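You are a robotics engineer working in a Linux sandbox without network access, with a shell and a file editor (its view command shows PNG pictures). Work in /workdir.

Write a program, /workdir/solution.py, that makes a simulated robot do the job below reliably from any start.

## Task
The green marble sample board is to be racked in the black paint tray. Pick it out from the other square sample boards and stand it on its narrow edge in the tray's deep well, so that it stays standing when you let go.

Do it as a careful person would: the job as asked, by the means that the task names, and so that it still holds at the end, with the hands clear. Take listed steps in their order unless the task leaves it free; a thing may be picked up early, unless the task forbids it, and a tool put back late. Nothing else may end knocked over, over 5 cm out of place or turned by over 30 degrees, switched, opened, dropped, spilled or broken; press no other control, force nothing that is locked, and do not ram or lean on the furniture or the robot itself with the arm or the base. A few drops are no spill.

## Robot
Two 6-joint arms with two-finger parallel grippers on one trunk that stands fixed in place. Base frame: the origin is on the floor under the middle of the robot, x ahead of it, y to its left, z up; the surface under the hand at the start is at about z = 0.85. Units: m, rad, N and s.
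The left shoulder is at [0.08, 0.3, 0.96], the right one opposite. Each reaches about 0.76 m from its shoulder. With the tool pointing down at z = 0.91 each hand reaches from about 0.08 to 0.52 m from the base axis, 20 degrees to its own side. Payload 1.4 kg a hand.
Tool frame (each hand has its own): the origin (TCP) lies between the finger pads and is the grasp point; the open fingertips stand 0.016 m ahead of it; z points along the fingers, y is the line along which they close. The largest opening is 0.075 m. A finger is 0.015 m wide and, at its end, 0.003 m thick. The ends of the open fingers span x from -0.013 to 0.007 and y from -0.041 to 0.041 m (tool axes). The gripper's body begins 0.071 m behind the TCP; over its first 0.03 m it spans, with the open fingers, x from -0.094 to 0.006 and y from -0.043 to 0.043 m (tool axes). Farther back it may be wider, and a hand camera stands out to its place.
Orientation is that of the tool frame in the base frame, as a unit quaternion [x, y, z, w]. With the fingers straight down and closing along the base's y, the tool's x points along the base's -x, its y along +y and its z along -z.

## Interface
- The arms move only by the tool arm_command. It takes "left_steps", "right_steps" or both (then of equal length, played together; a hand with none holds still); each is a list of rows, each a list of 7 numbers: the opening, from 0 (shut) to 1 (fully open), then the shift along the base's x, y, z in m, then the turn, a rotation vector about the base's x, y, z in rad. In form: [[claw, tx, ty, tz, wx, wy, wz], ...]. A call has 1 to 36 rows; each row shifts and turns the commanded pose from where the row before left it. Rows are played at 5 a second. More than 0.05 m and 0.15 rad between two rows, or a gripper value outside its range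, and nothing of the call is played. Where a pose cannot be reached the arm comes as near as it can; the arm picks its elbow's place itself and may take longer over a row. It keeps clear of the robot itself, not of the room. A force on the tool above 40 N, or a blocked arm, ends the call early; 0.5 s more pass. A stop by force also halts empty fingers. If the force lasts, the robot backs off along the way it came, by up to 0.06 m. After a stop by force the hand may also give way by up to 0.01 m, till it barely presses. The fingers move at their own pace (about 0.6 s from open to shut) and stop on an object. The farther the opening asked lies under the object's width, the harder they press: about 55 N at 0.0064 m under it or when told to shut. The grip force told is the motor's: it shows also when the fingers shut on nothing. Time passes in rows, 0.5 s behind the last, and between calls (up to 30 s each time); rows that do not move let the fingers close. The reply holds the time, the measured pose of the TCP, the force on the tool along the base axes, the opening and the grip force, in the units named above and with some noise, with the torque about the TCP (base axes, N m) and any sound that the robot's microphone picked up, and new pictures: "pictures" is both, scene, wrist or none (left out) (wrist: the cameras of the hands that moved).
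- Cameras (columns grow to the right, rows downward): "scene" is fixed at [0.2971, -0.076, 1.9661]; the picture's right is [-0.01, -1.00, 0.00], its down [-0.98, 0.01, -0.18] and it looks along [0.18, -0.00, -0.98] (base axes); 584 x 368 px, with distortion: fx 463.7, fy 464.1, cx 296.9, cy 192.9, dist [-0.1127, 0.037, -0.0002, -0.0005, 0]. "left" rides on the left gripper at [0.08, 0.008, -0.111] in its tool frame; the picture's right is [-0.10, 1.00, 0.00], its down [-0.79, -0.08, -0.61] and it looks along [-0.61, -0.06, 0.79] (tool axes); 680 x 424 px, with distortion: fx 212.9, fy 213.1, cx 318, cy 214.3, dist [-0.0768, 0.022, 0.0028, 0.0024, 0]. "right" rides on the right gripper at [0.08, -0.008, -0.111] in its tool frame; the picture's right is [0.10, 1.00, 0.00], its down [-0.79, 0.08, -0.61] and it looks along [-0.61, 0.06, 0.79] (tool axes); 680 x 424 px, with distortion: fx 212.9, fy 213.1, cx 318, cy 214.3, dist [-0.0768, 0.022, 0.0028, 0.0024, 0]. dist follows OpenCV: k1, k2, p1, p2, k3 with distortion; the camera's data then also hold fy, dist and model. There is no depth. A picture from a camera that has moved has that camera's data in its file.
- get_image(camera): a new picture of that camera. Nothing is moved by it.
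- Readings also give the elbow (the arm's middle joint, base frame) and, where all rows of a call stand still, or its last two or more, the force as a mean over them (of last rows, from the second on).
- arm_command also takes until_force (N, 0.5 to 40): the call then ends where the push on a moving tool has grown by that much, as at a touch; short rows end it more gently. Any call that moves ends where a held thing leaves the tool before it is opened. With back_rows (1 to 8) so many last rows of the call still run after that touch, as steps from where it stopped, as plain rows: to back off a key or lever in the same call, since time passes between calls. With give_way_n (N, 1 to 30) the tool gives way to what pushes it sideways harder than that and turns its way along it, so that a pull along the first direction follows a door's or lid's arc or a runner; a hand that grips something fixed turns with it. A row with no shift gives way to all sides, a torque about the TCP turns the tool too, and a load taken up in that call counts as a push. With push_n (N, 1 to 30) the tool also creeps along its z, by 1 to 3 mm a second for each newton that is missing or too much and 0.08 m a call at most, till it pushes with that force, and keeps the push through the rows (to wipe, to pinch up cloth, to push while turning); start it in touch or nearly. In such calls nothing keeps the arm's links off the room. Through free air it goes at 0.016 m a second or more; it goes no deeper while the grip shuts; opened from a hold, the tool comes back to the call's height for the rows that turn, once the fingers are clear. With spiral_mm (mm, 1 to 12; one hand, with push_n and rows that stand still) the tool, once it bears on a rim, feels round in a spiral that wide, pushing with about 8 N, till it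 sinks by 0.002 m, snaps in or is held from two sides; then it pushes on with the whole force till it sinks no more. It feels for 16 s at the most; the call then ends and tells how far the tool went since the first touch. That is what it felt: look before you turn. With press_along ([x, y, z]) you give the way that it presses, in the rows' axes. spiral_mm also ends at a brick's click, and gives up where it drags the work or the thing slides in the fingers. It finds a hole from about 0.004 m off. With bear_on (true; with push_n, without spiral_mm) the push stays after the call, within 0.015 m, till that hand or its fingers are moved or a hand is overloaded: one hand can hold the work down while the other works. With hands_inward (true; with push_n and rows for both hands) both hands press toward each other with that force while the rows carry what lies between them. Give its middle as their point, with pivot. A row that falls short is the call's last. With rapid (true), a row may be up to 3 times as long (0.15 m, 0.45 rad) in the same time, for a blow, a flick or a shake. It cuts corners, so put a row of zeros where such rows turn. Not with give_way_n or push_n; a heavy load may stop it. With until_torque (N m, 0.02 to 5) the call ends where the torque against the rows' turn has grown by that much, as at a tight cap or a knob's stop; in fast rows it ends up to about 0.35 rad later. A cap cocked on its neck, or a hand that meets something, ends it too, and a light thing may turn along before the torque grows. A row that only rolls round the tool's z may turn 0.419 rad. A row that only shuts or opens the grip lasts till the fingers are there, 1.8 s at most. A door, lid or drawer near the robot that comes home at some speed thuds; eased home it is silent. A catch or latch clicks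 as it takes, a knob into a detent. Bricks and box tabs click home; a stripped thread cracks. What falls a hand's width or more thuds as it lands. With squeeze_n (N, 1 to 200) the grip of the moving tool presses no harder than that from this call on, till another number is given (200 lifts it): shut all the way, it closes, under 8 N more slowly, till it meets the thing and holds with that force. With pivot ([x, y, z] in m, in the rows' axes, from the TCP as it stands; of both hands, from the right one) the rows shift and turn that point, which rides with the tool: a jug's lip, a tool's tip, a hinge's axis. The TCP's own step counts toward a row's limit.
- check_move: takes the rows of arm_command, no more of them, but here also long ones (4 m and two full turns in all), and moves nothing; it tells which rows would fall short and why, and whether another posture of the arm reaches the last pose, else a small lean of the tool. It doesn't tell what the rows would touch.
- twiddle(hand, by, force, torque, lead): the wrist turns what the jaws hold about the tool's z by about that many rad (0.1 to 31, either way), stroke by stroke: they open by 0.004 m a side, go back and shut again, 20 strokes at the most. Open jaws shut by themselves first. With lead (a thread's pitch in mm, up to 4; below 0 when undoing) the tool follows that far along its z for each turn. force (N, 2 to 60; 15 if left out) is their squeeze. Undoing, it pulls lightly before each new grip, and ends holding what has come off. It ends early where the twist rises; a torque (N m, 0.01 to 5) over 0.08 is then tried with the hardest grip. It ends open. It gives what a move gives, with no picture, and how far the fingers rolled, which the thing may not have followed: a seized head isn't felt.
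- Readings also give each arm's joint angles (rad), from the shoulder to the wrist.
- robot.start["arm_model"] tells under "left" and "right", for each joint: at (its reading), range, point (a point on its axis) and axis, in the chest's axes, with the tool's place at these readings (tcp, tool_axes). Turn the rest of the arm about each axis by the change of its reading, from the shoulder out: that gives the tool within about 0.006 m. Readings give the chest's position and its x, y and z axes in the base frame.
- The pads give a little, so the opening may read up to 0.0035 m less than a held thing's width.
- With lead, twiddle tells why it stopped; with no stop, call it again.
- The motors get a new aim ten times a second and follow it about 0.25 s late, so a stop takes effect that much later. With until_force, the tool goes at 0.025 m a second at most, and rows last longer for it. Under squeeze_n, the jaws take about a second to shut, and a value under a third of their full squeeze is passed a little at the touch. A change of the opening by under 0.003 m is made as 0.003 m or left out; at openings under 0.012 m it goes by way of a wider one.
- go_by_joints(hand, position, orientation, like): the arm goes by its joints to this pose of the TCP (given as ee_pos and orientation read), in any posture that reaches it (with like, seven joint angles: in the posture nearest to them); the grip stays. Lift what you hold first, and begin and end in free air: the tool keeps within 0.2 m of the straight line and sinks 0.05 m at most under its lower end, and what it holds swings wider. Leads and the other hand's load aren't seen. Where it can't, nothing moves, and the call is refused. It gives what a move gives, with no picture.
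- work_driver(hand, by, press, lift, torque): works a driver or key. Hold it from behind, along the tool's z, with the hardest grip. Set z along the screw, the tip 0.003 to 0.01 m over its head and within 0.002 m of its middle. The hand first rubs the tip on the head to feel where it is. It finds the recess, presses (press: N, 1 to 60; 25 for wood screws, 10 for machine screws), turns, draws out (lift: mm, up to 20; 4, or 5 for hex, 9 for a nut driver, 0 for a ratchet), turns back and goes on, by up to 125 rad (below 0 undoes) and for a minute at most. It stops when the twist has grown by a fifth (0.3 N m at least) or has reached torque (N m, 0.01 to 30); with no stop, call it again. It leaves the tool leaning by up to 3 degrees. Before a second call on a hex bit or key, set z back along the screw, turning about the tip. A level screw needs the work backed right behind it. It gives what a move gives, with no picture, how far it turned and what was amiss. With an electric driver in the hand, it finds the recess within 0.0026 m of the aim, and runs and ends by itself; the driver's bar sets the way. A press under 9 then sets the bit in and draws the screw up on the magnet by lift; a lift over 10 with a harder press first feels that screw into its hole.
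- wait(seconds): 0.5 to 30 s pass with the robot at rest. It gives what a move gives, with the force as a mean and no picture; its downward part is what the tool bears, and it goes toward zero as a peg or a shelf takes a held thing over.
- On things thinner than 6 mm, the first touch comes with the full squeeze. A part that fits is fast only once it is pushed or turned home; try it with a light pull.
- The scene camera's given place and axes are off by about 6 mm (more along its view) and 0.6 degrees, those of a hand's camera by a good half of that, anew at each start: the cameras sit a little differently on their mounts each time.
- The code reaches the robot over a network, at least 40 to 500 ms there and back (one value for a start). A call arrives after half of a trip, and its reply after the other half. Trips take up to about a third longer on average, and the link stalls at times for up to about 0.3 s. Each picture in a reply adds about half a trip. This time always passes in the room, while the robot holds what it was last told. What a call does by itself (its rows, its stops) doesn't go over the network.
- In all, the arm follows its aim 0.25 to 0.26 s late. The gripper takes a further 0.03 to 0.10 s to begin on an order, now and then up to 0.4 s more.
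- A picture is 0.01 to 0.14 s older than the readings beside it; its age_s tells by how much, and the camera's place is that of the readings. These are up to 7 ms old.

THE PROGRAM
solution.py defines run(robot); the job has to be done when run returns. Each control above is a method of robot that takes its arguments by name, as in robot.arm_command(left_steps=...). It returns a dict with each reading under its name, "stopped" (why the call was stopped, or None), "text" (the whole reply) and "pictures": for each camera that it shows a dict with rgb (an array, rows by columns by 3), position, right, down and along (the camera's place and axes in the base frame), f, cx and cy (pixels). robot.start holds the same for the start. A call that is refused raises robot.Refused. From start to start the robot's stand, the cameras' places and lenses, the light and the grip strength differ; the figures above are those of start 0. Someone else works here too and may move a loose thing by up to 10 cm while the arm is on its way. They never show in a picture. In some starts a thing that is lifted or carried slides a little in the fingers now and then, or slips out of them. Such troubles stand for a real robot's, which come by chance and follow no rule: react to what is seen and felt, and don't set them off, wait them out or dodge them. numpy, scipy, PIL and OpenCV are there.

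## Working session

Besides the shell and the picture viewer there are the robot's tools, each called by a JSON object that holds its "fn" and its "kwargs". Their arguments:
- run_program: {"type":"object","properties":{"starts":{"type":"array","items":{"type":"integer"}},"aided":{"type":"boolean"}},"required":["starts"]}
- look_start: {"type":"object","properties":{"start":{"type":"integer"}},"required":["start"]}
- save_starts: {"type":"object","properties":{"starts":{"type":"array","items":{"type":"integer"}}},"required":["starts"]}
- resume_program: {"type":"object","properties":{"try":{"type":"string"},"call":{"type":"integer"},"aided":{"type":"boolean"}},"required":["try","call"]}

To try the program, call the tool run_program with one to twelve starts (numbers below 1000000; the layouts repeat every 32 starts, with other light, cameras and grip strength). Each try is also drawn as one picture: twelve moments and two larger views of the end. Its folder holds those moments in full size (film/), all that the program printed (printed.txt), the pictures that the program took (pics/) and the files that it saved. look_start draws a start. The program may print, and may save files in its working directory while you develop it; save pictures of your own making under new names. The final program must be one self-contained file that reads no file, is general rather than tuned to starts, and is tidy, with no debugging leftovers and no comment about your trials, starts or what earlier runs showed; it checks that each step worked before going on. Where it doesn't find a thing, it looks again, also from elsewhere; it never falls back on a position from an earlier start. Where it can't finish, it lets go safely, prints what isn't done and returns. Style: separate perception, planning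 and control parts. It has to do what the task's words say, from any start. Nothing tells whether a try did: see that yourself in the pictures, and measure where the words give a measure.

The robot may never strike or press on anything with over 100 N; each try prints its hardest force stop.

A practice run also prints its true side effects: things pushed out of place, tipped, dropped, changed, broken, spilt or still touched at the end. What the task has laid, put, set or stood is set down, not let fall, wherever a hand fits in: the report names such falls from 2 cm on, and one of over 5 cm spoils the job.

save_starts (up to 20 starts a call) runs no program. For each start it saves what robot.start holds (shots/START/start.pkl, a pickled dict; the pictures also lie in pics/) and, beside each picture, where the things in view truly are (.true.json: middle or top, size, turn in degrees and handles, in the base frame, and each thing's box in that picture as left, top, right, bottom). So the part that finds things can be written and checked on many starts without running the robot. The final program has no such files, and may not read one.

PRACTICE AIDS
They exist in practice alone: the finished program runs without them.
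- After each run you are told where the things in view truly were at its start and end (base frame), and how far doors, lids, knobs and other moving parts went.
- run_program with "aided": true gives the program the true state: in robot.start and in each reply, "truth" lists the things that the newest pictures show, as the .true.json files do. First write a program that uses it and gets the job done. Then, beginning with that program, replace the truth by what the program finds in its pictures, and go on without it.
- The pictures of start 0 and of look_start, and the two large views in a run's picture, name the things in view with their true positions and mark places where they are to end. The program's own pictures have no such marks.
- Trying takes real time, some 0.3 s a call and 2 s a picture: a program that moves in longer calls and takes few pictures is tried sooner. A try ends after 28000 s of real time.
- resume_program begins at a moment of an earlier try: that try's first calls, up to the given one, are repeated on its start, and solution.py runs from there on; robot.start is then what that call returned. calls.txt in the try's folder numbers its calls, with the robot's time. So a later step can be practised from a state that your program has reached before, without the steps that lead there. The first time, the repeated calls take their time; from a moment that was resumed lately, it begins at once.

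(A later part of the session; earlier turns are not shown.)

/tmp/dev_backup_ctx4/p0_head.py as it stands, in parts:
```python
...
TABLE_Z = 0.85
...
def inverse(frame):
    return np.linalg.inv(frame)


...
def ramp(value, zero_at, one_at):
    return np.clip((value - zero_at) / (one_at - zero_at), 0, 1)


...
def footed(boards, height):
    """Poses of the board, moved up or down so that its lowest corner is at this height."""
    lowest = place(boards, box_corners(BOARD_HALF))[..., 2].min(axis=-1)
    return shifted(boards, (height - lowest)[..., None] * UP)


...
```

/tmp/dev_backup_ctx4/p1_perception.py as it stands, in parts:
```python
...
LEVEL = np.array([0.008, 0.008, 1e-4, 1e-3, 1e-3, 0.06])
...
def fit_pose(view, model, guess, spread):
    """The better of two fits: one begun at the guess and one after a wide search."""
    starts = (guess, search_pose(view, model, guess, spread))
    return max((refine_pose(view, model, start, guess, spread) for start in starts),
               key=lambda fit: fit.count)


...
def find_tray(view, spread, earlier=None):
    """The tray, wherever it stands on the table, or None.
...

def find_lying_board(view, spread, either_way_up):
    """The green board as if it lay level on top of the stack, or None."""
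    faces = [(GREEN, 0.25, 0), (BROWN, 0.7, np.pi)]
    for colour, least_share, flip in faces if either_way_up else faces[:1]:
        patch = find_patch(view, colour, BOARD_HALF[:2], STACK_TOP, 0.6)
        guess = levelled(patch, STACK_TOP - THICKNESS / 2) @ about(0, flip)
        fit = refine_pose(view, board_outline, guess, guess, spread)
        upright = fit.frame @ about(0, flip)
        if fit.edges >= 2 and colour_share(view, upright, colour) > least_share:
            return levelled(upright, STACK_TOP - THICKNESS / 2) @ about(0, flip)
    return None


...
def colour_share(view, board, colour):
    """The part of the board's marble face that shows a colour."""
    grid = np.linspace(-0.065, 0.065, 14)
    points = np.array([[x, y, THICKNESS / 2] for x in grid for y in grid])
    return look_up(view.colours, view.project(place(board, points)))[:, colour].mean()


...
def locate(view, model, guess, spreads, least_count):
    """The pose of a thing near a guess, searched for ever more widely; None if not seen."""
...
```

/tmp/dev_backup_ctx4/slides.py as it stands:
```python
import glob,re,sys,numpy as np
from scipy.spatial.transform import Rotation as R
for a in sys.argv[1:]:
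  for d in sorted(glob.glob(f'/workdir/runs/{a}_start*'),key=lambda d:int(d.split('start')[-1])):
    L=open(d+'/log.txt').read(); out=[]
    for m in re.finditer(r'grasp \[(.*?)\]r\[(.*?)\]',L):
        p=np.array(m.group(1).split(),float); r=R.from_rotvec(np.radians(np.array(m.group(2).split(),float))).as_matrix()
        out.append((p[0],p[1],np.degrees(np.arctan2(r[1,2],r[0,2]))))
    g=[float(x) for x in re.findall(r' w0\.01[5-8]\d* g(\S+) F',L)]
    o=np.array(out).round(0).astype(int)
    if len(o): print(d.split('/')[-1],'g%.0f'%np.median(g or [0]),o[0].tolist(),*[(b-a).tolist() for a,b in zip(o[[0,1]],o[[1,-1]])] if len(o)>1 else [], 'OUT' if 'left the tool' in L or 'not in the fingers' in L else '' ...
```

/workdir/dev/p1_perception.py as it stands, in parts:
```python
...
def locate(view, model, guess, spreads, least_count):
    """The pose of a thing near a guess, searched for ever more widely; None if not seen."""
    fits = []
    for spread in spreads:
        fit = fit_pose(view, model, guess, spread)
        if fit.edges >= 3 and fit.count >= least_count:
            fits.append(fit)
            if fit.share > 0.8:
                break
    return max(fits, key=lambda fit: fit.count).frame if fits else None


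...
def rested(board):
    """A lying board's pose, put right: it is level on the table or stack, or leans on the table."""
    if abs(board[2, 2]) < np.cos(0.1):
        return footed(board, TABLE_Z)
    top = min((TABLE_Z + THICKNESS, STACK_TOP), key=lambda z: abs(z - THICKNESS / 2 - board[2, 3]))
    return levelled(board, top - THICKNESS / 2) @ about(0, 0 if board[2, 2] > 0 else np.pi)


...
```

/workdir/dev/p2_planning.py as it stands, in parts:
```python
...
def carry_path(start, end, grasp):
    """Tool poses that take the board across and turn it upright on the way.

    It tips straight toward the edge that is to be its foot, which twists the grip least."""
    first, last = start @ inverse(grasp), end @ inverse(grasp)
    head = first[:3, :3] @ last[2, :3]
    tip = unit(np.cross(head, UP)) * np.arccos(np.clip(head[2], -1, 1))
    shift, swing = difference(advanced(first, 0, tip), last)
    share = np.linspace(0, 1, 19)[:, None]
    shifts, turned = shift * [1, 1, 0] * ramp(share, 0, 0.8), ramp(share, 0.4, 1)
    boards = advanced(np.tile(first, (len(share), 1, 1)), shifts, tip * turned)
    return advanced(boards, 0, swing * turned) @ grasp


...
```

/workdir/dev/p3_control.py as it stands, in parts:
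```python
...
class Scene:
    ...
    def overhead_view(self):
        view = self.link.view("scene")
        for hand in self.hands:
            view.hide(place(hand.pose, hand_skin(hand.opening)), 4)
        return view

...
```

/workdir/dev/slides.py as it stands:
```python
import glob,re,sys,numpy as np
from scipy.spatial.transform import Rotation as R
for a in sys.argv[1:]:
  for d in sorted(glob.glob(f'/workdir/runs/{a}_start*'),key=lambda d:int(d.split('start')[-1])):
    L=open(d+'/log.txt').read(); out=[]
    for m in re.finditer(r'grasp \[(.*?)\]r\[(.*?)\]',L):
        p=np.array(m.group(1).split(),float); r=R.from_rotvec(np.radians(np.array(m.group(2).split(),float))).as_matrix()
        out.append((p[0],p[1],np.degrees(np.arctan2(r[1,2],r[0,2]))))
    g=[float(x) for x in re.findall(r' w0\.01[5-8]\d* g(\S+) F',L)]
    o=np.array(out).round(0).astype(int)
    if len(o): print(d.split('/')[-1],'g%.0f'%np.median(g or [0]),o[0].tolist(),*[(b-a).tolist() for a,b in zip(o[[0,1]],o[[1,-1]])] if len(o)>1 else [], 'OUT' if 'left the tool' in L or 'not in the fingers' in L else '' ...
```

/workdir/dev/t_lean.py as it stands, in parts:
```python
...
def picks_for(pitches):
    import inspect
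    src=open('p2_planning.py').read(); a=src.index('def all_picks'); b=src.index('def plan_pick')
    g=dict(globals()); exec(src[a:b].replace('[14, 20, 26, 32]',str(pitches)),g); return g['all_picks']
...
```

```bash
cd /workdir/dev; cat p3_control.py
```

```text
# ======================================================================================
# Control
# ======================================================================================

ATTEMPTS = 6
LONGEST_CALL = 36


class Setback(Exception):
    """A step has not worked."""


class Link:
    """The robot and its latest reply."""

    def __init__(self, robot):
        self.robot, self.reading = robot, robot.start

    def play(self, side, rows, **options):
        """Play rows of one hand; False where the arm could not reach them all."""
        for first in range(0, len(rows), LONGEST_CALL):
            steps = {side + "_steps": rows[first:first + LONGEST_CALL]}
            try:
                self.reading = self.robot.arm_command(**steps, **options)
            except self.robot.Refused as refusal:
                raise Setback(f"a move was refused ({refusal})") from refusal
            if self.reading["stopped"]:
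                raise Setback(f"a move was {self.reading['stopped']}")
            if any("out of reach" in key for key in self.reading):
                return False
        return True

    def view(self, camera):
        return View(self.robot.get_image(camera=camera)["pictures"][camera])


class Hand:
    """One hand.  Its moves are reckoned from the measured pose, which takes up the arm's sag."""

    def __init__(self, link, side):
        self.link, self.side = link, side
        self.arm = Kinematics(link.reading, side)
        self.claw = 1.0

    @property
    def pose(self):
        turn = Rotation.from_quat(self.link.reading[self.side + "_orientation"]).as_rotvec()
        return pose(self.link.reading[self.side + "_ee_pos"], turn)

    @property
    def opening(self):
        return self.link.reading[self.side + "_gripper_width"]

    @property
    def holds_board(self):
        return self.claw == 0 and abs(self.opening - THICKNESS) < 0.006

    def is_at(self, target, reach, angle):
        shift, turn = difference(self.pose, target)
        return length(shift) < reach and length(turn) < angle

    def follow(self, waypoints, pace=0.025, **options):
        """Move through the waypoints with at most `pace` metres in a row."""
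        rows = []
        for start, end in zip([self.pose, *waypoints], waypoints):
            shift, turn = difference(start, end)
            count = int(max(length(shift), length(turn) / 5) / pace) + 1
            rows += [[self.claw, *(shift / count).tolist(), *(turn / count).tolist()]] * count
        return self.link.play(self.side, rows, **options)

    def settle(self, target, pace=0.01, moves=3):
        """Move to a pose and make good what the joints' friction leaves over."""
        for _ in range(moves):
            if self.is_at(target, 0.0015, 0.012) or not self.follow([target], pace):
                return

    def steer(self, aim, look, reach, angle):
        """Move to where aim() says, look, and go on until the hand is seen to be there."""
        for _ in range(4):
            self.settle(aim())
            look()
            if self.is_at(aim(), reach, angle):
                return

    def travel(self, target, bench):
        """Take the empty hand to a pose, above the things on the bench if they are known."""
        path = joint_path(self.arm, self.pose, target)
        if bench is not None:
            path = made_clear(self.arm, bench, path, hand_skin(self.opening), with_board=True)
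        self.follow([*path, target], 0.03)
        if not self.is_at(target, 0.04, 0.2):
            raise Setback("the arm did not get to its place")

    def back_out(self, distance):
        self.follow([self.pose @ pose([0, 0, -distance])], 0.012)

    def set_opening(self, *openings):
        claws = [opening / FULL_OPENING for opening in openings]
        self.claw = claws[-1]
        self.link.play(self.side, [[claw, 0, 0, 0, 0, 0, 0] for claw in claws])

    def open_by_degrees(self, opening):
        """Let go so slowly that the board comes to rest while the fingers still guide it."""
        gaps = (0.003, 0.003, 0.003, 0.007, 0.007, 0.012, 0.012, 0.02, 0.035)
        self.set_opening(*(THICKNESS + gap for gap in gaps), opening)

    def view(self):
        """The picture of this hand's camera, with the gripper left out."""
        view = self.link.view(self.side)
        view.hide_gripper(self.pose, self.opening)
        return view


class Scene:
    """What is known of the bench, and the looks that keep it up to date.

    The arm's readings drift against the room by centimetres and degrees, so the bench is
    kept twice: `overhead` as found from afar, `bench` as the working hand last saw it."""

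    def __init__(self, link, hands):
        self.link, self.hands = link, hands
        self.overhead = None
        self.bench = None
        self.drift = np.zeros(3), np.zeros(3)
        self.grasp = None
        self.has_fallen = False
        self.tray_home = None

    def overhead_view(self):
        view = self.link.view("scene")
        for hand in self.hands:
            view.hide(place(hand.pose, hand_skin(hand.opening)), 4)
        return view

    def survey(self):
        """Find the tray and the board, with the hands' cameras too if need be; True if found."""
        view = self.overhead_view()
        known = self.overhead or Bench(find_table(view), None, None)
        tray = board = None
        for look, spread in [(lambda: view, LEVEL), *((hand.view, ROUGHLY) for hand in self.hands)]:
            view = look()
            if tray is None:
                tray = find_tray(view, spread, known.tray)
            if board is None and tray is not None and known.board is not None:
                board = find_standing_board(view, tray)
            if board is None:
                board = find_lying_board(view, spread, self.has_fallen)
            if tray is not None and board is not None:
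                self.overhead = Bench(known.table, tray, board, known.others)
                return True
        return False

    def look_for_changes(self, with_board):
        """Take in what has been moved meanwhile, as far as the arms leave it in view."""
        view = self.overhead_view()
        tray = find_tray(view, LEVEL, self.overhead.tray)
        board = find_lying_board(view, LEVEL, self.has_fallen) if with_board else None
        if tray is not None:
            self.overhead.tray = tray
        if board is not None:
            self.overhead.board = board

    def note_fall(self):
        self.grasp, self.has_fallen = None, True
        if self.tray_home is None:
            self.tray_home = self.overhead.tray

    def tray_is_astray(self):
        """Whether the falling board has shoved the tray from its place."""
        return (self.tray_home is not None
                and length(difference(self.overhead.tray, self.tray_home)[0]) > 0.03)

    def at_board(self):
        """The bench as the hand is likely to find it at the board."""
        return self.overhead.aligned(self.overhead.board, advanced(self.overhead.board, *self.drift))

    def at_well(self):
        """The bench as the hand is likely to find it at the well: only the height's drift holds."""
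        return self.overhead.aligned(np.eye(4), pose(self.drift[0] * UP))

    def align_with_board(self, board):
        self.drift = difference(self.overhead.board, board)
        self.bench = self.at_board()

    def see_board(self, hand, spreads, supports=None):
        view = hand.view()
        board = locate(view, board_outline, self.bench.board, spreads, 60)
        if board is None:
            raise Setback("the hand's camera did not find the green board")
        self.align_with_board(board)
        if supports:
            supports.add_view(view, board, self.bench.table)
            self.overhead.others = [self.overhead.board @ frame for frame in supports.frames]
            self.bench = self.at_board()

    def see_fallen_board(self, hand):
        """How the board lies is seen from the hand, where it lies from overhead."""
        board = locate_fallen(hand.view(), self.bench.board, self.bench.table)
        if board is None:
            raise Setback("the hand's camera did not find the fallen board")
        guess = rested(self.overhead.table @ inverse(self.bench.table) @ board)
        found = locate(self.overhead_view(), board_outline, guess, (2 * LEVEL,), 50)
        self.overhead.board = guess if found is None else found
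        self.align_with_board(board)

    def see_grasp(self, hand):
        """Check that the board is held, and how; gives the view without it and the gripper."""
        if not hand.holds_board:
            raise Setback("the board is not in the fingers")
        view, tool = self.link.view(hand.side), hand.pose
        board = locate(view, board_outline, tool @ inverse(self.grasp), (IN_HAND, 2 * IN_HAND), 40)
        if board is None:
            raise Setback("the board was not seen in the fingers")
        self.grasp = inverse(board) @ tool
        view.hide_gripper(tool, hand.opening)
        view.hide(place(board, box_corners(BOARD_HALF)))
        return view

    def see_tray(self, view, spreads):
        """Align the bench with the tray in a view of the hand's camera; True if it was found."""
        tray = locate(view, tray_outline, self.bench.tray, spreads, 50)
        if tray is not None:
            self.bench = self.bench.aligned(self.bench.tray, tray)
        return tray is not None

    def held_in_tray(self, hand):
        """The pose of the held board in the tray's frame."""
        return inverse(self.bench.tray) @ hand.pose @ inverse(self.grasp)


class Job:
    """The steps of the job, each checked before the next begins."""

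    def __init__(self, robot):
        link = Link(robot)
        self.hands = [Hand(link, side) for side in ("left", "right")]
        self.scene = Scene(link, self.hands)
        self.hand = None
        self.taken_at = None

    def attempt(self, number):
        """Do the job from whatever state an earlier attempt has left."""
        scene = self.scene
        if not (self.hand and self.hand.holds_board):
            self.withdraw()
            self.look_over_bench()
            if is_racked(inverse(scene.overhead.tray) @ scene.overhead.board):
                return
            self.grip(self.approach())
            self.lift()
        least_back = min(0.03 * number, 0.09)
        self.carry(least_back)
        if scene.tray_is_astray():
            self.push_tray_home()
            self.carry(least_back)
        self.release(self.lower())
        self.confirm()

    def give_up(self):
        """Leave the board lying and the hands clear, as far as that can be done."""
        for step in (self.put_back, self.withdraw):
            try:
                step()
            except Setback as setback:
                print(f"While letting go, {setback}.")

    # The steps

    def withdraw(self):
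        """Let go of whatever the fingers touch and draw them clear of it."""
        if self.scene.grasp is not None:
            self.scene.note_fall()
        for hand in [self.hand] if self.hand else self.hands:
            if hand.claw == 0 and hand.opening > THICKNESS / 2:
                hand.open_by_degrees(FULL_OPENING)
            hand.back_out(0.09)

    def look_over_bench(self):
        """Find the things, from another place if need be, and choose the hand nearer the tray."""
        for number in range(len(LOOKOUTS)):
            for hand in self.hands:
                hand.travel(plan_lookout(hand.arm, number), self.scene.overhead)
            if self.scene.survey():
                tray = self.scene.overhead.tray[:3, 3]
                self.hand = min(self.hands, key=lambda hand: length(hand.arm.shoulder - tray))
                return
        raise Setback("the tray or the green board was not found")

    def choose_pick(self, bench, near=None):
        pick = plan_pick(self.hand.arm, bench, self.scene.at_well().tray, near)
        if pick is None:
            raise Setback("no edge of the green board can be gripped")
        return pick

    def choose_stand(self, tray):
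        """How to stand the board; if the well is out of reach with this grip, it goes back."""
        leans = np.radians([0, 5, -5, 10, -10])
        stands, merit = best_stands(self.hand.arm, tray, self.scene.grasp[None], leans)
        if not np.isfinite(merit[0]):
            self.put_back()
            raise Setback("the well is out of reach with this grip")
        return stands[0]

    def go_to_board(self):
        """Bring the hand's camera before the board; gives the pick that seems likely from afar."""
        hand, scene = self.hand, self.scene
        hand.set_opening(PICK_OPENING)
        for _ in range(3):
            bench = scene.overhead
            before = bench.board
            pick = self.choose_pick(Bench(bench.table, bench.tray, before))
            hand.travel(plan_board_look(hand.arm, bench, pick, 0.09), bench)
            scene.look_for_changes(with_board=True)
            if length(difference(before, bench.board)[0]) < 0.015:
                break
        scene.bench = scene.at_board()
        return pick

    def pick_of_fallen(self):
        """A pick on the fallen board; if it offers none, it is drawn to the table's edge."""
        hand, scene = self.hand, self.scene
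        scene.see_fallen_board(hand)
        pick = plan_pick(hand.arm, scene.bench, scene.at_well().tray)
        if pick is not None and pick.depth > LEAST_DEPTH + 0.005:
            return pick
        self.draw_to_edge()
        raise Setback("the fallen board had to be drawn to the table's edge first")

    def draw_to_edge(self):
        hand, scene = self.hand, self.scene
        path = plan_drag(hand.arm, scene.overhead)
        if path is None:
            raise Setback("the fallen board can be neither gripped nor drawn to the edge")
        inward = scene.overhead.table[:3, 0]
        hand.set_opening(DRAG_OPENING)
        hand.travel(shifted(path[0], 0.08 * UP - 0.11 * inward), scene.bench)
        scene.see_board(hand, (ROUGHLY, 1.5 * ROUGHLY))
        path = shifted(path, scene.drift[0])
        hand.settle(shifted(path[0], 0.06 * UP), moves=2)
        for waypoint in path:
            hand.follow([waypoint], 0.008)
        hand.follow([shifted(hand.pose, 0.06 * UP + 0.015 * inward)], 0.012)

    def approach(self):
        """Look at the board and under it from ever closer, and choose the pick."""
        hand, scene = self.hand, self.scene
        pick = self.go_to_board()
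        if scene.has_fallen:
            supports, pick = None, self.pick_of_fallen()
        else:
            supports = Supports()
            scene.see_board(hand, (ROUGHLY, 1.5 * ROUGHLY), supports)
        for _ in range(3):
            above, low = (plan_board_look(hand.arm, scene.bench, pick, rise) for rise in (0.07, 0.025))
            if not hand.is_at(above, 0.06, 0.6):
                hand.travel(above, scene.bench)
            hand.follow([above, low], 0.015)
            scene.see_board(hand, (CLOSELY, ROUGHLY), supports)
            pick = self.choose_pick(scene.bench, pick)
            if hand.is_at(scene.bench.board @ pick.short_by(STAND_OFF), 0.09, 1.0):
                return pick
        raise Setback("no way to grip the green board held good on a closer look")

    def grip(self, pick):
        hand, scene = self.hand, self.scene

        def look():
            scene.see_board(hand, (CLOSELY, ROUGHLY))

        def short_by(gap):
            return scene.bench.board @ pick.short_by(gap)

        hand.follow([shifted(short_by(STAND_OFF), 0.02 * UP), short_by(0.025)], 0.012)
        look()
        hand.steer(lambda: short_by(0.008), look, 0.003, 0.03)
        if not hand.is_at(short_by(0.008), 0.007, 0.07):
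            raise Setback("the fingers could not be brought into line with the board")
        hand.settle(scene.bench.board @ pick.grasp, 0.006, moves=2)
        look()
        grasp = inverse(scene.bench.board) @ hand.pose
        if grip_depth(grasp) < LEAST_DEPTH - 0.004:
            raise Setback("the fingers did not get far enough round the board")
        open_at = hand.pose
        hand.set_opening(0, 0)
        if not hand.holds_board:
            raise Setback("the fingers did not close on the board")
        scene.grasp, self.taken_at = pinched(grasp), (open_at, hand.pose)

    def lift(self):
        """Raise the board; the first move goes farther, as the arm sags under the load."""
        hand = self.hand
        target = shifted(hand.pose, HEADROOM * UP)
        hand.follow([shifted(target, CLEARANCE * UP)], 0.012)
        hand.settle(target, moves=1)
        self.scene.see_grasp(hand)

    def carry_along(self, path):
        """Take the board along a path in parts, so that the changing sag is made good."""
        hand, scene = self.hand, self.scene
        skin = np.vstack([hand_skin(THICKNESS), board_skin(scene.grasp)])
        path = made_clear(hand.arm, scene.bench, path, skin, with_board=False)
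        for part in np.array_split(path, 3):
            hand.follow(list(part))

    def carry(self, least_back):
        """Bring the board upright to where the hand's camera sees the well, and find it there."""
        hand, scene = self.hand, self.scene
        for _ in range(3):
            scene.look_for_changes(with_board=False)
            scene.bench = scene.at_well()
            stand = self.choose_stand(scene.bench.tray)
            target = plan_tray_look(hand.arm, scene.bench.tray, stand, scene.grasp, least_back)
            if hand.is_at(target, 0.04, 0.3):
                break
            self.carry_along(carry_path(hand.pose, target, scene.grasp))
        view = scene.see_grasp(hand)
        if not scene.see_tray(view, (ROUGHLY, 1.5 * ROUGHLY)):
            elsewhere = find_tray(view, ROUGHLY, scene.overhead.tray)
            if elsewhere is not None:
                scene.overhead.tray = elsewhere
            raise Setback("the tray is not where it was last seen")

    def look_at_well(self):
        hand, scene = self.hand, self.scene
        found = scene.see_tray(scene.see_grasp(hand), (CLOSELY, ROUGHLY))
        if not found and foot_height(scene.held_in_tray(hand)) > 0.025:
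            raise Setback("the hand's camera lost sight of the tray")

    def above(self, stand, rise):
        """The tool's pose that holds the board this far above a stand."""
        return self.scene.bench.tray @ shifted(stand, rise * UP) @ self.scene.grasp

    def enter_well(self):
        """Bring the board to just above the well's floor; gives the stand that is aimed at."""
        hand, scene = self.hand, self.scene
        stand = self.choose_stand(scene.bench.tray)
        hover = plan_hover(hand.arm, scene.bench.tray, stand, scene.grasp)
        hand.follow([hover, self.above(stand, 0.055)], 0.012)
        self.look_at_well()
        hand.steer(lambda: self.above(stand, 0.015), self.look_at_well, 0.006, 0.045)
        return stand

    def push_tray_home(self):
        """Push the tray back to where it stood, with the board against the well's wall."""
        hand, scene = self.hand, self.scene
        start = self.above(self.enter_well(), 0.015)
        way, stroke = plan_shove(scene.overhead.tray, scene.tray_home)
        hand.settle(shifted(start, stroke), 0.008, moves=2)
        hand.follow([shifted(start, way)], 0.012)
        scene.overhead.tray = shifted(scene.overhead.tray, way)

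    def lower(self):
        """Set the board on the well's floor; gives the stand that was aimed at."""
        hand, scene = self.hand, self.scene
        stand = self.enter_well()
        for rise in (-0.012, -0.003, -0.003):
            hand.follow([self.above(stand, rise)], 0.004)
            self.look_at_well()
            board = scene.held_in_tray(hand)
            if foot_height(board) < 0.005 and will_stand(board):
                break
        if foot_height(board) > 0.01 or not will_stand(board):
            raise Setback("the board did not come down upright on the well's floor")
        return stand

    def release(self, stand):
        hand, scene = self.hand, self.scene
        away = plan_tray_look(hand.arm, scene.bench.tray, stand, scene.grasp, 0.1)
        scene.bench.board = hand.pose @ inverse(scene.grasp)
        hand.open_by_degrees(FULL_OPENING)
        scene.grasp, scene.has_fallen = None, False
        hand.back_out(0.05)
        hand.follow([away], 0.012)

    def confirm(self):
        """See, with the hand clear, that the board stands in the well by itself."""
        scene = self.scene
        view = self.hand.view()
        board = locate(view, board_outline, scene.bench.board, (CLOSELY, ROUGHLY), 50)
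        if board is not None:
            view.hide(place(board, box_corners(BOARD_HALF)))
            scene.see_tray(view, (CLOSELY, ROUGHLY))
        if board is None or not is_racked(inverse(scene.bench.tray) @ board):
            raise Setback("the board was not seen standing in the well")

    def put_back(self):
        """Lay the held board down where it was taken from."""
        hand, scene = self.hand, self.scene
        if not (hand and hand.holds_board):
            return
        open_at, shut_at = self.taken_at
        scene.bench = scene.at_well()
        self.carry_along(carry_path(shut_at, hand.pose, scene.grasp)[::-1])
        hand.settle(shifted(shut_at, 0.015 * UP))
        hand.follow([shifted(shut_at, -0.01 * UP)], 0.004)
        hand.open_by_degrees(PICK_OPENING)
        scene.grasp = None
        hand.settle(open_at, 0.004)


def run(robot):
    job = Job(robot)
    for number in range(ATTEMPTS):
        try:
            job.attempt(number)
        except Setback as setback:
            print(f"Attempt {number + 1}: {setback}.")
        else:
            print("Done: the green board stands on its edge in the tray's well.")
            return
    job.give_up()
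    print("Not done: the green board has not been stood in the tray's well.")
```

```bash
cd /workdir/dev; mkdir -p old4; cp p*.py old4/
python3 - <<'EOF'
import re
def sub(path, old, new):
    s=open(path).read()
    assert s.count(old)==1, (path, old, s.count(old))
    open(path,'w').write(s.replace(old,new))

sub('p2_planning.py', "shifts, turned = shift * [1, 1, 0] * ramp(share, 0, 0.8), ramp(share, 0.4, 1)",
    "shifts = shift * [1, 1, 0] * ramp(share, 0, np.array([0.6, 0.8, 1]))\n    turned = ramp(share, 0.4, 1)")
sub('p3_control.py', "board = locate(view, board_outline, self.bench.board, spreads, 60)",
    "board = locate(view, board_outline, self.bench.board, spreads, 40)")
sub('p1_perception.py', '''    fits = []
    for spread in spreads:
        fit = fit_pose(view, model, guess, spread)
        if fit.edges >= 3 and fit.count >= least_count:
            fits.append(fit)
            if fit.share > 0.8:
                break
    return max(fits, key=lambda fit: fit.count).frame if fits else None
''', '''    best = None
    for spread in spreads:
        fit = fit_pose(view, model, guess, spread)
        if fit.edges >= 3 and fit.count >= least_count:
            best, least_count = fit.frame, 1.2 * fit.count
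            if fit.share > 0.8:
                break
    return best
''')
sub('p1_perception.py', "        return footed(board, TABLE_Z)\n", "        return footed(board, TABLE_Z - 0.005)\n")
EOF
cat devtail.py; cat build.py; cat x_drop.py; cat x_spots.py; cat summ.py
```

```text
# ---- development harness ----
import sys as _sys, time as _time, traceback as _tb
np.set_printoptions(precision=4, suppress=True, linewidth=200)
_log = None
def L(*a): print(*a, file=_log); _log.flush()
def _d(T):
    if T is None: return 'None'
    return f"{np.round(T[:3,3]*1000).astype(int)}r{np.degrees(Rotation.from_matrix(T[:3,:3]).as_rotvec()).round(1)}"
class _Proxy:
    def __init__(s, r): s.r = r; s.start = r.start; s.Refused = r.Refused; s.last = {}; s.n = 0; s.truth(r.start)
    def truth(s, o):
        for t in o.get('truth', []) or []:
            v = (t['centre'], t['yaw'], t['tilt'], t['foot_top_z']); n = t['name'].split()[0]
            if s.last.get(n) != v: L('      T', n, *v)
            s.last[n] = v
    def __getattr__(s, name):
        f = getattr(s.r, name)
        def g(**k):
            o = f(**k); s.n += 1
            if name == 'arm_command':
                side = 'right' if 'right_steps' in k else 'left'
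                rows = np.array(k[side + '_steps'])
                L(f"  #{s.n} t{o['time']} {side[0]} n{len(rows)} cmd{np.round(rows[:,1:4].sum(0)*1000).astype(int)}{np.degrees(rows[:,4:].sum(0)).round(1)} p{np.array(o[side+'_ee_pos'])} w{o[side+'_gripper_width']} g{o[side+'_grip_force']} F{o[side+'_wrist_force']}", o['stopped'] or '', *[x for x in o if 'reach' in x])
            else: L(f"  #{s.n} {name} {k}")
            s.truth(o); return o
        return g
def _wrap(obj, name, after=None):
    f = getattr(obj, name) if not isinstance(obj, dict) else obj[name]
    def g(*a, **k):
        if after is None: L('==', name)
        r = f(*a, **k)
        if after: after(r, *a, **k)
        return r
    if isinstance(obj, dict): obj[name] = g
    else: setattr(obj, name, g)
_G = globals()
_wrap(_G, 'fit_pose', lambda r, v, m, g, s: L(f"    fit {m.__name__[:5]} s{s[0]} share{r.share:.2f} n{r.count} e{r.edges} moved{_d(inverse(g)@r.frame)}"))
_wrap(_G, 'find_tray', lambda r, *a: L('    scene tray', _d(r)))
_wrap(_G, 'plan_pick', lambda r, *a: L('    pick', r and (_d(r.grasp), r.depth)))
def _sb(r, j, hand, *a):
    g = inverse(j.bench.board) @ hand.pose
    tips = place(g, np.array([[-0.003, s * hand.opening / 2, FINGERTIP] for s in (-1, 1)]))
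    L('    board', _d(j.bench.board), 'tips', np.round(tips * 1000).astype(int).tolist(), 'sup', [_d(inverse(j.bench.board) @ o) for o in j.bench.others] if len(a) != 1 else '')
_wrap(Scene, 'see_board', _sb)
_wrap(Scene, 'see_fallen_board', _sb)
_H = []
def _sg(r, j, hand):
    _H[:] = [hand]; L('    grasp', _d(j.grasp), f'depth {grip_depth(j.grasp):.4f}', 'board', _d(hand.pose @ inverse(j.grasp)))
_wrap(Scene, 'see_grasp', _sg)
def _st(r, j, *a, **k):
    if j.grasp is None: return
    b = j.held_in_tray(_H[0])
    L('    tray', r, _d(j.bench.tray), 'board in tray', np.round(b[:3, 3] * 1000).astype(int), 'tilts', np.degrees(np.arcsin(b[2, :3])).round(1), f'foot {foot_height(b):.4f}')
_wrap(Scene, 'see_tray', _st)
_wrap(_G, 'find_lying_board', lambda r, *a: L('    scene board', _d(r)))
_wrap(_G, 'find_standing_board', lambda r, *a: L('    scene standing', _d(r)))
_wrap(_G, 'is_racked', lambda r, b: L('    racked', r, np.round(b[:3, 3] * 1000).astype(int), np.degrees(np.arcsin(np.clip(b[2, :3],-1,1))).round(1)))
_wrap(Job, 'choose_stand', lambda r, *a: L('    stand', _d(r)))
for _n in _STEPS: _wrap(Job, _n)
_init = Setback.__init__
def _si(s, *a): L('!! setback', *a); _init(s, *a)
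Setback.__init__ = _si
_run = run
def run(robot):
    global _log
    _log = open('log.txt', 'w')
    try:
        p = _Proxy(robot); _run(p)
        p.wait(seconds=1.5); p.get_image(camera='scene')
    except Exception: L(_tb.format_exc()); print(_tb.format_exc()[-600:])
import sys,glob,os,re
d=os.path.dirname(os.path.abspath(__file__))
src='\n\n'.join(open(f).read().rstrip('\n')+'\n' for f in sorted(glob.glob(d+'/p[0-9]_*.py')))
if 'final' not in sys.argv:
    steps=re.findall(r'\n    def (\w+)',src.split('# The steps')[1].split('\ndef run')[0])
    src+='\n_STEPS=%r\n'%[s for s in steps if s not in('choose_pick','choose_stand','carry_along','above','look_at_well')]+open(d+'/devtail.py').read()
    for a in sys.argv[1:]: src+='\n'+open(a).read()
open(d+'/../solution.py','w').write(src)
compile(src,'s','exec');print(len(src.splitlines()),'lines')
# drop the board on purpose part way along the first carry
import hashlib
_first=[True]
_ca=Job.carry_along
def _dropalong(self,path):
    if not _first[0]: return _ca(self,path)
    _first[0]=False
    hand,scene=self.hand,self.scene
    h=int(hashlib.md5(hand.link.robot.start['pictures']['scene']['rgb'].tobytes()).hexdigest(),16)
    frac=_SPOTS[h%len(_SPOTS)]
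    skin = np.vstack([hand_skin(THICKNESS), board_skin(scene.grasp)])
    path = made_clear(hand.arm, scene.bench, path, skin, with_board=False)[:frac+1]
    for k in range(0,len(path),6): hand.follow(list(path[k:k+6]))
    L('!! DROP at',frac)
    try: hand.set_opening(0.0225,0.0225,0.0225,0.0225)
    except Setback: pass
    hand.set_opening(0.04); hand.back_out(0.02); hand.set_opening(0)
    raise Setback('dropped')
Job.carry_along=_dropalong
_SPOTS=[3,4,5,6,7,8,9]
import sys,re,glob,json,numpy as np
def nat(s): return int(s.split('start')[-1])
for d in sorted(sum((glob.glob(f'/workdir/runs/{a}_start*') for a in sys.argv[1:]),[]),key=lambda d:(d.split('_')[0],nat(d))):
    L=open(d+'/log.txt').read().splitlines(); step='';T={};ev=[];dep=[];tips='';sh=[];last=''
    for l in L:
        if l.startswith('=='): step=l[3:]
        elif l.startswith('  #'):
            last=l.split()[0]
            m=re.search(r'F\[.*?\] (.+)',l)
            if m and m.group(1).strip(): ev.append(f'{step}{last}:{m.group(1).strip()[:28]}')
        elif l.startswith('      T'):
            m=re.match(r'\s+T (\w+) (\[.*?\]) (\S+) (\S+)',l);n=m.group(1);p=np.array(json.loads(m.group(2)))
            if n in T and np.linalg.norm(p-T[n])>0.012 and (n!='green' or step in('go_to_board','look_over_bench','withdraw')): ev.append(f'{step}{last}:{n} moved {np.round((p-T[n])*1000).astype(int).tolist()} yaw{m.group(3)}')
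            T[n]=p
        elif l.startswith('!!') or 'Error' in l: ev.append(f'{step}{last}:{l[:70]}')
        elif 'depth' in l: dep.append(int(float(l.split('depth ')[1].split()[0])*1000))
        elif l.startswith('    board') and step=='grip': tips=l.split('tips ')[1].split(' sup')[0].replace(' ','')
        elif l.startswith('    fit'): sh.append(float(l.split('share')[1].split()[0]))
    print(d.split('/')[-1],'tips',tips,'depth',dep,'minshare',min(sh or [0]),*ev,sep=' ' if len(ev)<2 else ' ')
```

```bash
cd /workdir/dev
python3 - <<'EOF'
def sub(path, old, new):
    s=open(path).read()
    assert s.count(old)==1, (path, old, s.count(old))
    open(path,'w').write(s.replace(old,new))
sub('p1_perception.py', "def find_lying_board(view, spread, either_way_up):", "def find_lying_board(view, spread, table, either_way_up):")
sub('p1_perception.py', """        if fit.edges >= 2 and colour_share(view, upright, colour) > least_share:
""", """        on_table = (inverse(table) @ upright)[0, 3] > 0
        if on_table and fit.edges >= 2 and colour_share(view, upright, colour) > least_share:
""")
sub('p3_control.py', "board = find_lying_board(view, spread, self.has_fallen)", "board = find_lying_board(view, spread, known.table, self.has_fallen)")
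sub('p3_control.py', """        view = self.overhead_view()
        tray = find_tray(view, LEVEL, self.overhead.tray)
        board = find_lying_board(view, LEVEL, self.has_fallen) if with_board else None
        if tray is not None:
            self.overhead.tray = tray
        if board is not None:
            self.overhead.board = board
""", """        view, known = self.overhead_view(), self.overhead
        tray = find_tray(view, LEVEL, known.tray)
        board = find_lying_board(view, LEVEL, known.table, self.has_fallen) if with_board else None
        if tray is not None:
            known.tray = tray
        if board is not None:
            known.board = board
""")
EOF
python3 build.py; cat lib.py; ls; ls ../runs | tail -30
```

```text
1500 lines
import os,json,pickle,time,glob
from PIL import Image
_d=os.path.dirname(os.path.abspath(__file__))
for _f in sorted(glob.glob(_d+'/p[0-9]_*.py')): exec(compile(open(_f).read(),_f,'exec'))
np.set_printoptions(precision=3,suppress=True,linewidth=170)
def load(path):
    d=json.load(open(path.replace('.png','.json'))); d['rgb']=np.array(Image.open(path).convert('RGB')); return d
def yaw_of(T): return np.degrees(np.arctan2(T[1,0],T[0,0]))
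def overlay(view,rgb,items,sc=2):
    im=cv2.resize(rgb,None,fx=sc,fy=sc,interpolation=cv2.INTER_CUBIC)
    m=cv2.resize(view.clear,None,fx=sc,fy=sc)<0.5
    im[m]=(im[m]*0.8+np.array([0,0,50])).astype(np.uint8)
    for model,T,col in items:
        if T is None: continue
        for u in view.project(place(T,model(view,T).points)):
            if abs(u).max()<3000: cv2.circle(im,tuple(np.round(((u+0.5)*sc-0.5)*16).astype(int).tolist()),16,col,-1,cv2.LINE_AA,4)
    return im
def grid(ims,cols,path):
    h=max(i.shape[0] for i in ims);w=max(i.shape[1] for i in ims)
    W=np.zeros((h*((len(ims)+cols-1)//cols),w*cols,3),np.uint8)
    for j,i in enumerate(ims): W[(j//cols)*h:(j//cols)*h+i.shape[0],(j%cols)*w:(j%cols)*w+i.shape[1]]=i
    Image.fromarray(W).save(path)
_st=pickle.load(open(_d+'/../shots/0/start.pkl','rb'))
_p=_st['pictures']['right']
CAM=inverse(pose(_st['right_ee_pos'],Rotation.from_quat(_st['right_orientation']).as_rotvec()))@pose_from_axes(_p['position'],_p['right'],_p['down'],_p['along'])
base.py
build.py
devtail.py
falls.py
kin.py
lib.py
mont.py
old2
old3
old4
p0_head.py
p1_perception.py
p2_planning.py
p3_control.py
slides.py
summ.py
t1.py
t_carry.py
t_drag.py
t_edge.py
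t_fp.py
t_lean.py
t_lever.py
t_path.py
t_pile.py
t_place.py
t_plan.py
t_plan2.py
t_plan3.py
t_scene.py
t_sup.py
t_top.py
t_wrist.py
vis.py
x_drop.py
x_lever.py
x_spots.py
x_weak.py
020_start138
020_start139
020_start140
020_start141
020_start142
020_start143
020_start144
020_start145
020_start146
020_start147
021_start150
021_start151
021_start152
021_start153
021_start154
021_start155
021_start156
021_start157
021_start158
021_start159
021_start160
021_start161
022_start162
022_start163
022_start164
022_start165
022_start166
022_start167
022_start168
022_start169
```

{"fn": "run_program", "kwargs": {"starts": [200,201,202,203,204,205,206,207,208,209,210,211], "aided": true}}

```text
start 200: the program ran to its end; ended at 75 s after 48 calls; force stops 0; side effects: none; picture: runs/023_start200/film.png
truly, at the start (base frame, m): green marble sample middle [0.41, 0.2, 0.895], turned -90.0 degrees; paint tray middle [0.5, -0.2, 0.882], turned -90.0 degrees; white marble sample middle [0.44, 0.2, 0.877], turned -75.0 degrees; black marble sample middle [0.45, 0.2, 0.859], turned -90.0 degrees; long stirring stick middle [0.67, 0.5, 0.854], turned -90.0 degrees; rough sample board middle [0.58, 0.69, 0.859], turned -90.0 degrees
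truly, at the end (base frame, m): green marble sample middle [0.505, -0.1, 0.929], turned -180.0 degrees; paint tray middle [0.5, -0.2, 0.882], turned -90.0 degrees; white marble sample middle [0.44, 0.2, 0.877], turned -75.0 degrees; black marble sample middle [0.45, 0.2, 0.859], turned -90.0 degrees; long stirring stick middle [0.67, 0.5, 0.854], turned -90.0 degrees; rough sample board middle [0.58, 0.69, 0.859], turned -90.0 degrees
Done: the green board stands on its edge in the tray's well.

start 201: the program ran to its end; ended at 82 s after 50 calls; force stops 0; side effects: none; picture: runs/023_start201/film.png
truly, at the start (base frame, m): green marble sample middle [0.46, 0.25, 0.895], turned -90.0 degrees; paint tray middle [0.55, -0.15, 0.882], turned -90.0 degrees; white marble sample middle [0.49, 0.25, 0.877], turned -75.0 degrees; black marble sample middle [0.5, 0.25, 0.859], turned -90.0 degrees
truly, at the end (base frame, m): green marble sample middle [0.527, -0.055, 0.929], turned 180.0 degrees; paint tray middle [0.55, -0.15, 0.882], turned -90.0 degrees; white marble sample middle [0.494, 0.251, 0.877], turned -73.0 degrees; black marble sample middle [0.5, 0.25, 0.859], turned -90.0 degrees
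Done: the green board stands on its edge in the tray's well.

start 202: the program ran to its end; ended at 84 s after 42 calls; force stops 0; side effects: none; picture: runs/023_start202/film.png
truly, at the start (base frame, m): green marble sample middle [0.46, 0.15, 0.895], turned -90.0 degrees; paint tray middle [0.55, -0.25, 0.882], turned -90.0 degrees; white marble sample middle [0.49, 0.15, 0.877], turned -75.0 degrees; black marble sample middle [0.5, 0.15, 0.859], turned -90.0 degrees; long stirring stick middle [0.72, 0.45, 0.854], turned -90.0 degrees; rough sample board middle [0.63, 0.64, 0.859], turned -90.0 degrees
truly, at the end (base frame, m): green marble sample middle [0.547, -0.15, 0.929], turned -179.0 degrees; paint tray middle [0.557, -0.248, 0.882], turned -91.0 degrees; white marble sample middle [0.49, 0.15, 0.877], turned -75.0 degrees; black marble sample middle [0.5, 0.15, 0.859], turned -90.0 degrees; rough sample board middle [0.63, 0.64, 0.859], turned -90.0 degrees
Done: the green board stands on its edge in the tray's well.

start 203: the program ran to its end; ended at 96 s after 47 calls; force stops 0; side effects: none; picture: runs/023_start203/film.png
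truly, at the start (base frame, m): green marble sample middle [0.46, 0.1, 0.895], turned -90.0 degrees; paint tray middle [0.55, -0.3, 0.882], turned -90.0 degrees; white marble sample middle [0.49, 0.1, 0.877], turned -75.0 degrees; black marble sample middle [0.5, 0.1, 0.859], turned -90.0 degrees; long stirring stick middle [0.72, 0.4, 0.854], turned -90.0 degrees; rough sample board middle [0.63, 0.59, 0.859], turned -90.0 degrees
truly, at the end (base frame, m): green marble sample middle [0.55, -0.205, 0.929], turned -180.0 degrees; paint tray middle [0.55, -0.3, 0.882], turned -90.0 degrees; white marble sample middle [0.49, 0.1, 0.877], turned -75.0 degrees; black marble sample middle [0.5, 0.1, 0.859], turned -90.0 degrees; rough sample board middle [0.63, 0.59, 0.859], turned -90.0 degrees
Done: the green board stands on its edge in the tray's well.

start 204: the program ran to its end; ended at 68 s after 43 calls; force stops 0; side effects: none; picture: runs/023_start204/film.png
truly, at the start (base frame, m): green marble sample middle [0.41, 0.1, 0.895], turned -90.0 degrees; paint tray middle [0.5, -0.3, 0.882], turned -90.0 degrees; white marble sample middle [0.44, 0.1, 0.877], turned -75.0 degrees; black marble sample middle [0.45, 0.1, 0.859], turned -90.0 degrees; long stirring stick middle [0.67, 0.4, 0.854], turned -90.0 degrees; rough sample board middle [0.58, 0.59, 0.859], turned -90.0 degrees
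truly, at the end (base frame, m): green marble sample middle [0.497, -0.205, 0.929], turned 180.0 degrees; paint tray middle [0.5, -0.3, 0.882], turned -90.0 degrees; white marble sample middle [0.44, 0.1, 0.877], turned -75.0 degrees; rough sample board middle [0.58, 0.59, 0.859], turned -90.0 degrees; black marble sample middle [0.45, 0.1, 0.859], turned -90.0 degrees; long stirring stick middle [0.67, 0.4, 0.854], turned -90.0 degrees
Done: the green board stands on its edge in the tray's well.

start 205: the program ran to its end; ended at 74 s after 48 calls; force stops 0; side effects: none; picture: runs/023_start205/film.png
truly, at the start (base frame, m): green marble sample middle [0.41, 0.15, 0.895], turned -90.0 degrees; paint tray middle [0.5, -0.25, 0.882], turned -90.0 degrees; white marble sample middle [0.44, 0.15, 0.877], turned -75.0 degrees; black marble sample middle [0.45, 0.15, 0.859], turned -90.0 degrees; long stirring stick middle [0.67, 0.45, 0.854], turned -90.0 degrees; rough sample board middle [0.58, 0.64, 0.859], turned -90.0 degrees
truly, at the end (base frame, m): green marble sample middle [0.5, -0.154, 0.929], turned -180.0 degrees; paint tray middle [0.5, -0.25, 0.882], turned -90.0 degrees; white marble sample middle [0.44, 0.15, 0.877], turned -75.0 degrees; black marble sample middle [0.45, 0.15, 0.859], turned -90.0 degrees; rough sample board middle [0.58, 0.64, 0.859], turned -90.0 degrees; long stirring stick middle [0.67, 0.45, 0.854], turned -90.0 degrees
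Done: the green board stands on its edge in the tray's well.

start 206: the program ran to its end; ended at 91 s after 53 calls; force stops 0; side effects: none; picture: runs/023_start206/film.png
truly, at the start (base frame, m): green marble sample middle [0.46, 0.25, 0.895], turned -90.0 degrees; paint tray middle [0.55, -0.15, 0.882], turned -90.0 degrees; white marble sample middle [0.49, 0.25, 0.877], turned -75.0 degrees; black marble sample middle [0.5, 0.25, 0.859], turned -90.0 degrees
truly, at the end (base frame, m): green marble sample middle [0.534, -0.051, 0.929], turned -180.0 degrees; paint tray middle [0.55, -0.15, 0.882], turned -90.0 degrees; white marble sample middle [0.49, 0.25, 0.877], turned -75.0 degrees; black marble sample middle [0.5, 0.25, 0.859], turned -90.0 degrees
Done: the green board stands on its edge in the tray's well.

start 207: the program ran to its end; ended at 69 s after 43 calls; force stops 0; side effects: none; picture: runs/023_start207/film.png
truly, at the start (base frame, m): green marble sample middle [0.46, 0.15, 0.895], turned -90.0 degrees; paint tray middle [0.55, -0.25, 0.882], turned -90.0 degrees; white marble sample middle [0.49, 0.15, 0.877], turned -75.0 degrees; black marble sample middle [0.5, 0.15, 0.859], turned -90.0 degrees; long stirring stick middle [0.72, 0.45, 0.854], turned -90.0 degrees; rough sample board middle [0.63, 0.64, 0.859], turned -90.0 degrees
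truly, at the end (base frame, m): green marble sample middle [0.543, -0.158, 0.929], turned 180.0 degrees; paint tray middle [0.55, -0.25, 0.882], turned -90.0 degrees; white marble sample middle [0.49, 0.15, 0.877], turned -75.0 degrees; black marble sample middle [0.5, 0.15, 0.859], turned -90.0 degrees; rough sample board middle [0.63, 0.64, 0.859], turned -90.0 degrees
Done: the green board stands on its edge in the tray's well.

start 208: the program ran to its end; ended at 66 s after 43 calls; force stops 0; side effects: none; picture: runs/023_start208/film.png
truly, at the start (base frame, m): green marble sample middle [0.46, 0.1, 0.895], turned -90.0 degrees; paint tray middle [0.55, -0.3, 0.882], turned -90.0 degrees; white marble sample middle [0.49, 0.1, 0.877], turned -75.0 degrees; black marble sample middle [0.5, 0.1, 0.859], turned -90.0 degrees; long stirring stick middle [0.72, 0.4, 0.854], turned -90.0 degrees; rough sample board middle [0.63, 0.59, 0.859], turned -90.0 degrees
truly, at the end (base frame, m): green marble sample middle [0.545, -0.204, 0.929], turned 180.0 degrees; paint tray middle [0.55, -0.3, 0.882], turned -90.0 degrees; white marble sample middle [0.492, 0.101, 0.877], turned -74.0 degrees; black marble sample middle [0.5, 0.1, 0.859], turned -90.0 degrees; rough sample board middle [0.63, 0.59, 0.859], turned -90.0 degrees
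Done: the green board stands on its edge in the tray's well.

start 209: the program ran to its end; ended at 68 s after 43 calls; force stops 0; side effects: none; picture: runs/023_start209/film.png
truly, at the start (base frame, m): green marble sample middle [0.41, 0.1, 0.895], turned -90.0 degrees; paint tray middle [0.5, -0.3, 0.882], turned -90.0 degrees; white marble sample middle [0.44, 0.1, 0.877], turned -75.0 degrees; black marble sample middle [0.45, 0.1, 0.859], turned -90.0 degrees; long stirring stick middle [0.67, 0.4, 0.854], turned -90.0 degrees; rough sample board middle [0.58, 0.59, 0.859], turned -90.0 degrees
truly, at the end (base frame, m): green marble sample middle [0.499, -0.205, 0.929], turned -180.0 degrees; paint tray middle [0.5, -0.3, 0.882], turned -90.0 degrees; rough sample board middle [0.58, 0.59, 0.859], turned -90.0 degrees; white marble sample middle [0.44, 0.1, 0.877], turned -75.0 degrees; black marble sample middle [0.45, 0.1, 0.859], turned -90.0 degrees; long stirring stick middle [0.67, 0.4, 0.854], turned -90.0 degrees
Done: the green board stands on its edge in the tray's well.

start 210: the program ran to its end; ended at 77 s after 47 calls; force stops 0; side effects: none; picture: runs/023_start210/film.png
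truly, at the start (base frame, m): green marble sample middle [0.41, 0.15, 0.895], turned -90.0 degrees; paint tray middle [0.5, -0.25, 0.882], turned -90.0 degrees; white marble sample middle [0.44, 0.15, 0.877], turned -75.0 degrees; black marble sample middle [0.45, 0.15, 0.859], turned -90.0 degrees; long stirring stick middle [0.67, 0.45, 0.854], turned -90.0 degrees; rough sample board middle [0.58, 0.64, 0.859], turned -90.0 degrees
truly, at the end (base frame, m): green marble sample middle [0.494, -0.153, 0.929], turned 180.0 degrees; paint tray middle [0.5, -0.25, 0.882], turned -90.0 degrees; white marble sample middle [0.441, 0.15, 0.877], turned -75.0 degrees; black marble sample middle [0.45, 0.15, 0.859], turned -90.0 degrees; rough sample board middle [0.58, 0.64, 0.859], turned -90.0 degrees; long stirring stick middle [0.67, 0.45, 0.854], turned -90.0 degrees
Done: the green board stands on its edge in the tray's well.

start 211: the program ran to its end; ended at 84 s after 44 calls; force stops 0; side effects: none; picture: runs/023_start211/film.png
truly, at the start (base frame, m): green marble sample middle [0.46, 0.15, 0.895], turned -90.0 degrees; paint tray middle [0.55, -0.25, 0.882], turned -90.0 degrees; white marble sample middle [0.49, 0.15, 0.877], turned -75.0 degrees; black marble sample middle [0.5, 0.15, 0.859], turned -90.0 degrees; long stirring stick middle [0.72, 0.45, 0.854], turned -90.0 degrees; rough sample board middle [0.63, 0.64, 0.859], turned -90.0 degrees
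truly, at the end (base frame, m): green marble sample middle [0.55, -0.156, 0.929], turned 180.0 degrees; paint tray middle [0.55, -0.25, 0.882], turned -90.0 degrees; white marble sample middle [0.49, 0.15, 0.877], turned -75.0 degrees; black marble sample middle [0.5, 0.15, 0.859], turned -90.0 degrees; rough sample board middle [0.63, 0.64, 0.859], turned -90.0 degrees
Done: the green board stands on its edge in the tray's well.
```

```bash
cd /workdir/dev; python3 summ.py 023 | cut -c1-330; python3 slides.py 023 | cut -c1-200
```

```text
023_start200 tips [[-36,-39,41],[-49,-45,-18]] depth [29, 27, 27, 28, 27] minshare 0.78
023_start201 tips [[-34,-40,33],[-47,-47,-25]] depth [30, 29, 28, 27, 28] minshare 0.83 go_to_board#11:right hand out of reach, app carry#30:right hand out of reach, app
023_start202 tips [[-30,-42,35],[-43,-49,-22]] depth [27, 24, 22, 21, 21] minshare 0.89
023_start203 tips [[-31,-44,37],[-44,-51,-21]] depth [26, 27, 27, 27, 24] minshare 0.85 carry#28:right hand out of reach, app
023_start204 tips [[-31,-45,36],[-45,-50,-22]] depth [25, 25, 25, 25, 25] minshare 0.77
023_start205 tips [[-45,-41,39],[-58,-47,-20]] depth [20, 20, 20, 19, 19] minshare 0.76
023_start206 tips [[-33,-39,39],[-46,-45,-19]] depth [30, 32, 32, 32, 32] minshare 0.84
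023_start207 tips [[-30,-40,34],[-43,-48,-24]] depth [29, 29, 28, 27, 28] minshare 0.85
023_start208 tips [[-33,-42,38],[-46,-49,-20]] depth [28, 27, 27, 27, 27] minshare 0.84
023_start209 tips [[-31,-42,37],[-45,-47,-22]] depth [29, 29, 29, 29, 29] minshare 0.75
023_start210 tips [[-32,-43,35],[-47,-48,-23]] depth [29, 30, 26, 27, 27] minshare 0.8 go_to_board#10:right hand out of reach, app carry#32:right hand out of reach, app
023_start211 tips [[-41,-40,39],[-54,-46,-19]] depth [24, 23, 24, 24, 23] minshare 0.83 carry#28:right hand out of reach, app
023_start200 g58 [-58, -53, 27] [-1, 0, 4] [-1, -3, 3] 
023_start201 g54 [-57, -53, 27] [-1, -2, 2] [-1, -2, 0] 
023_start202 g57 [-51, -57, 28] [2, -5, 8] [-2, -4, 2] 
023_start203 g56 [-53, -58, 28] [2, 0, 0] [-1, -3, 2] 
023_start204 g60 [-55, -57, 18] [0, 0, 0] [0, 0, 0] 
023_start205 g59 [-68, -55, 25] [0, 1, 0] [-1, -3, 0] 
023_start206 g60 [-54, -54, 28] [-1, 2, 0] [1, -1, 0] 
023_start207 g54 [-51, -55, 29] [0, -1, 0] [0, -1, 0] 
023_start208 g51 [-55, -57, 27] [0, -1, 0] [0, 1, 0] 
023_start209 g54 [-57, -54, 22] [-2, -1, 3] [0, 0, 0] 
023_start210 g55 [-57, -54, 19] [-1, 1, 3] [0, -3, -1] 
023_start211 g50 [-64, -54, 26] [0, 1, 0] [-1, -3, 0] 
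```

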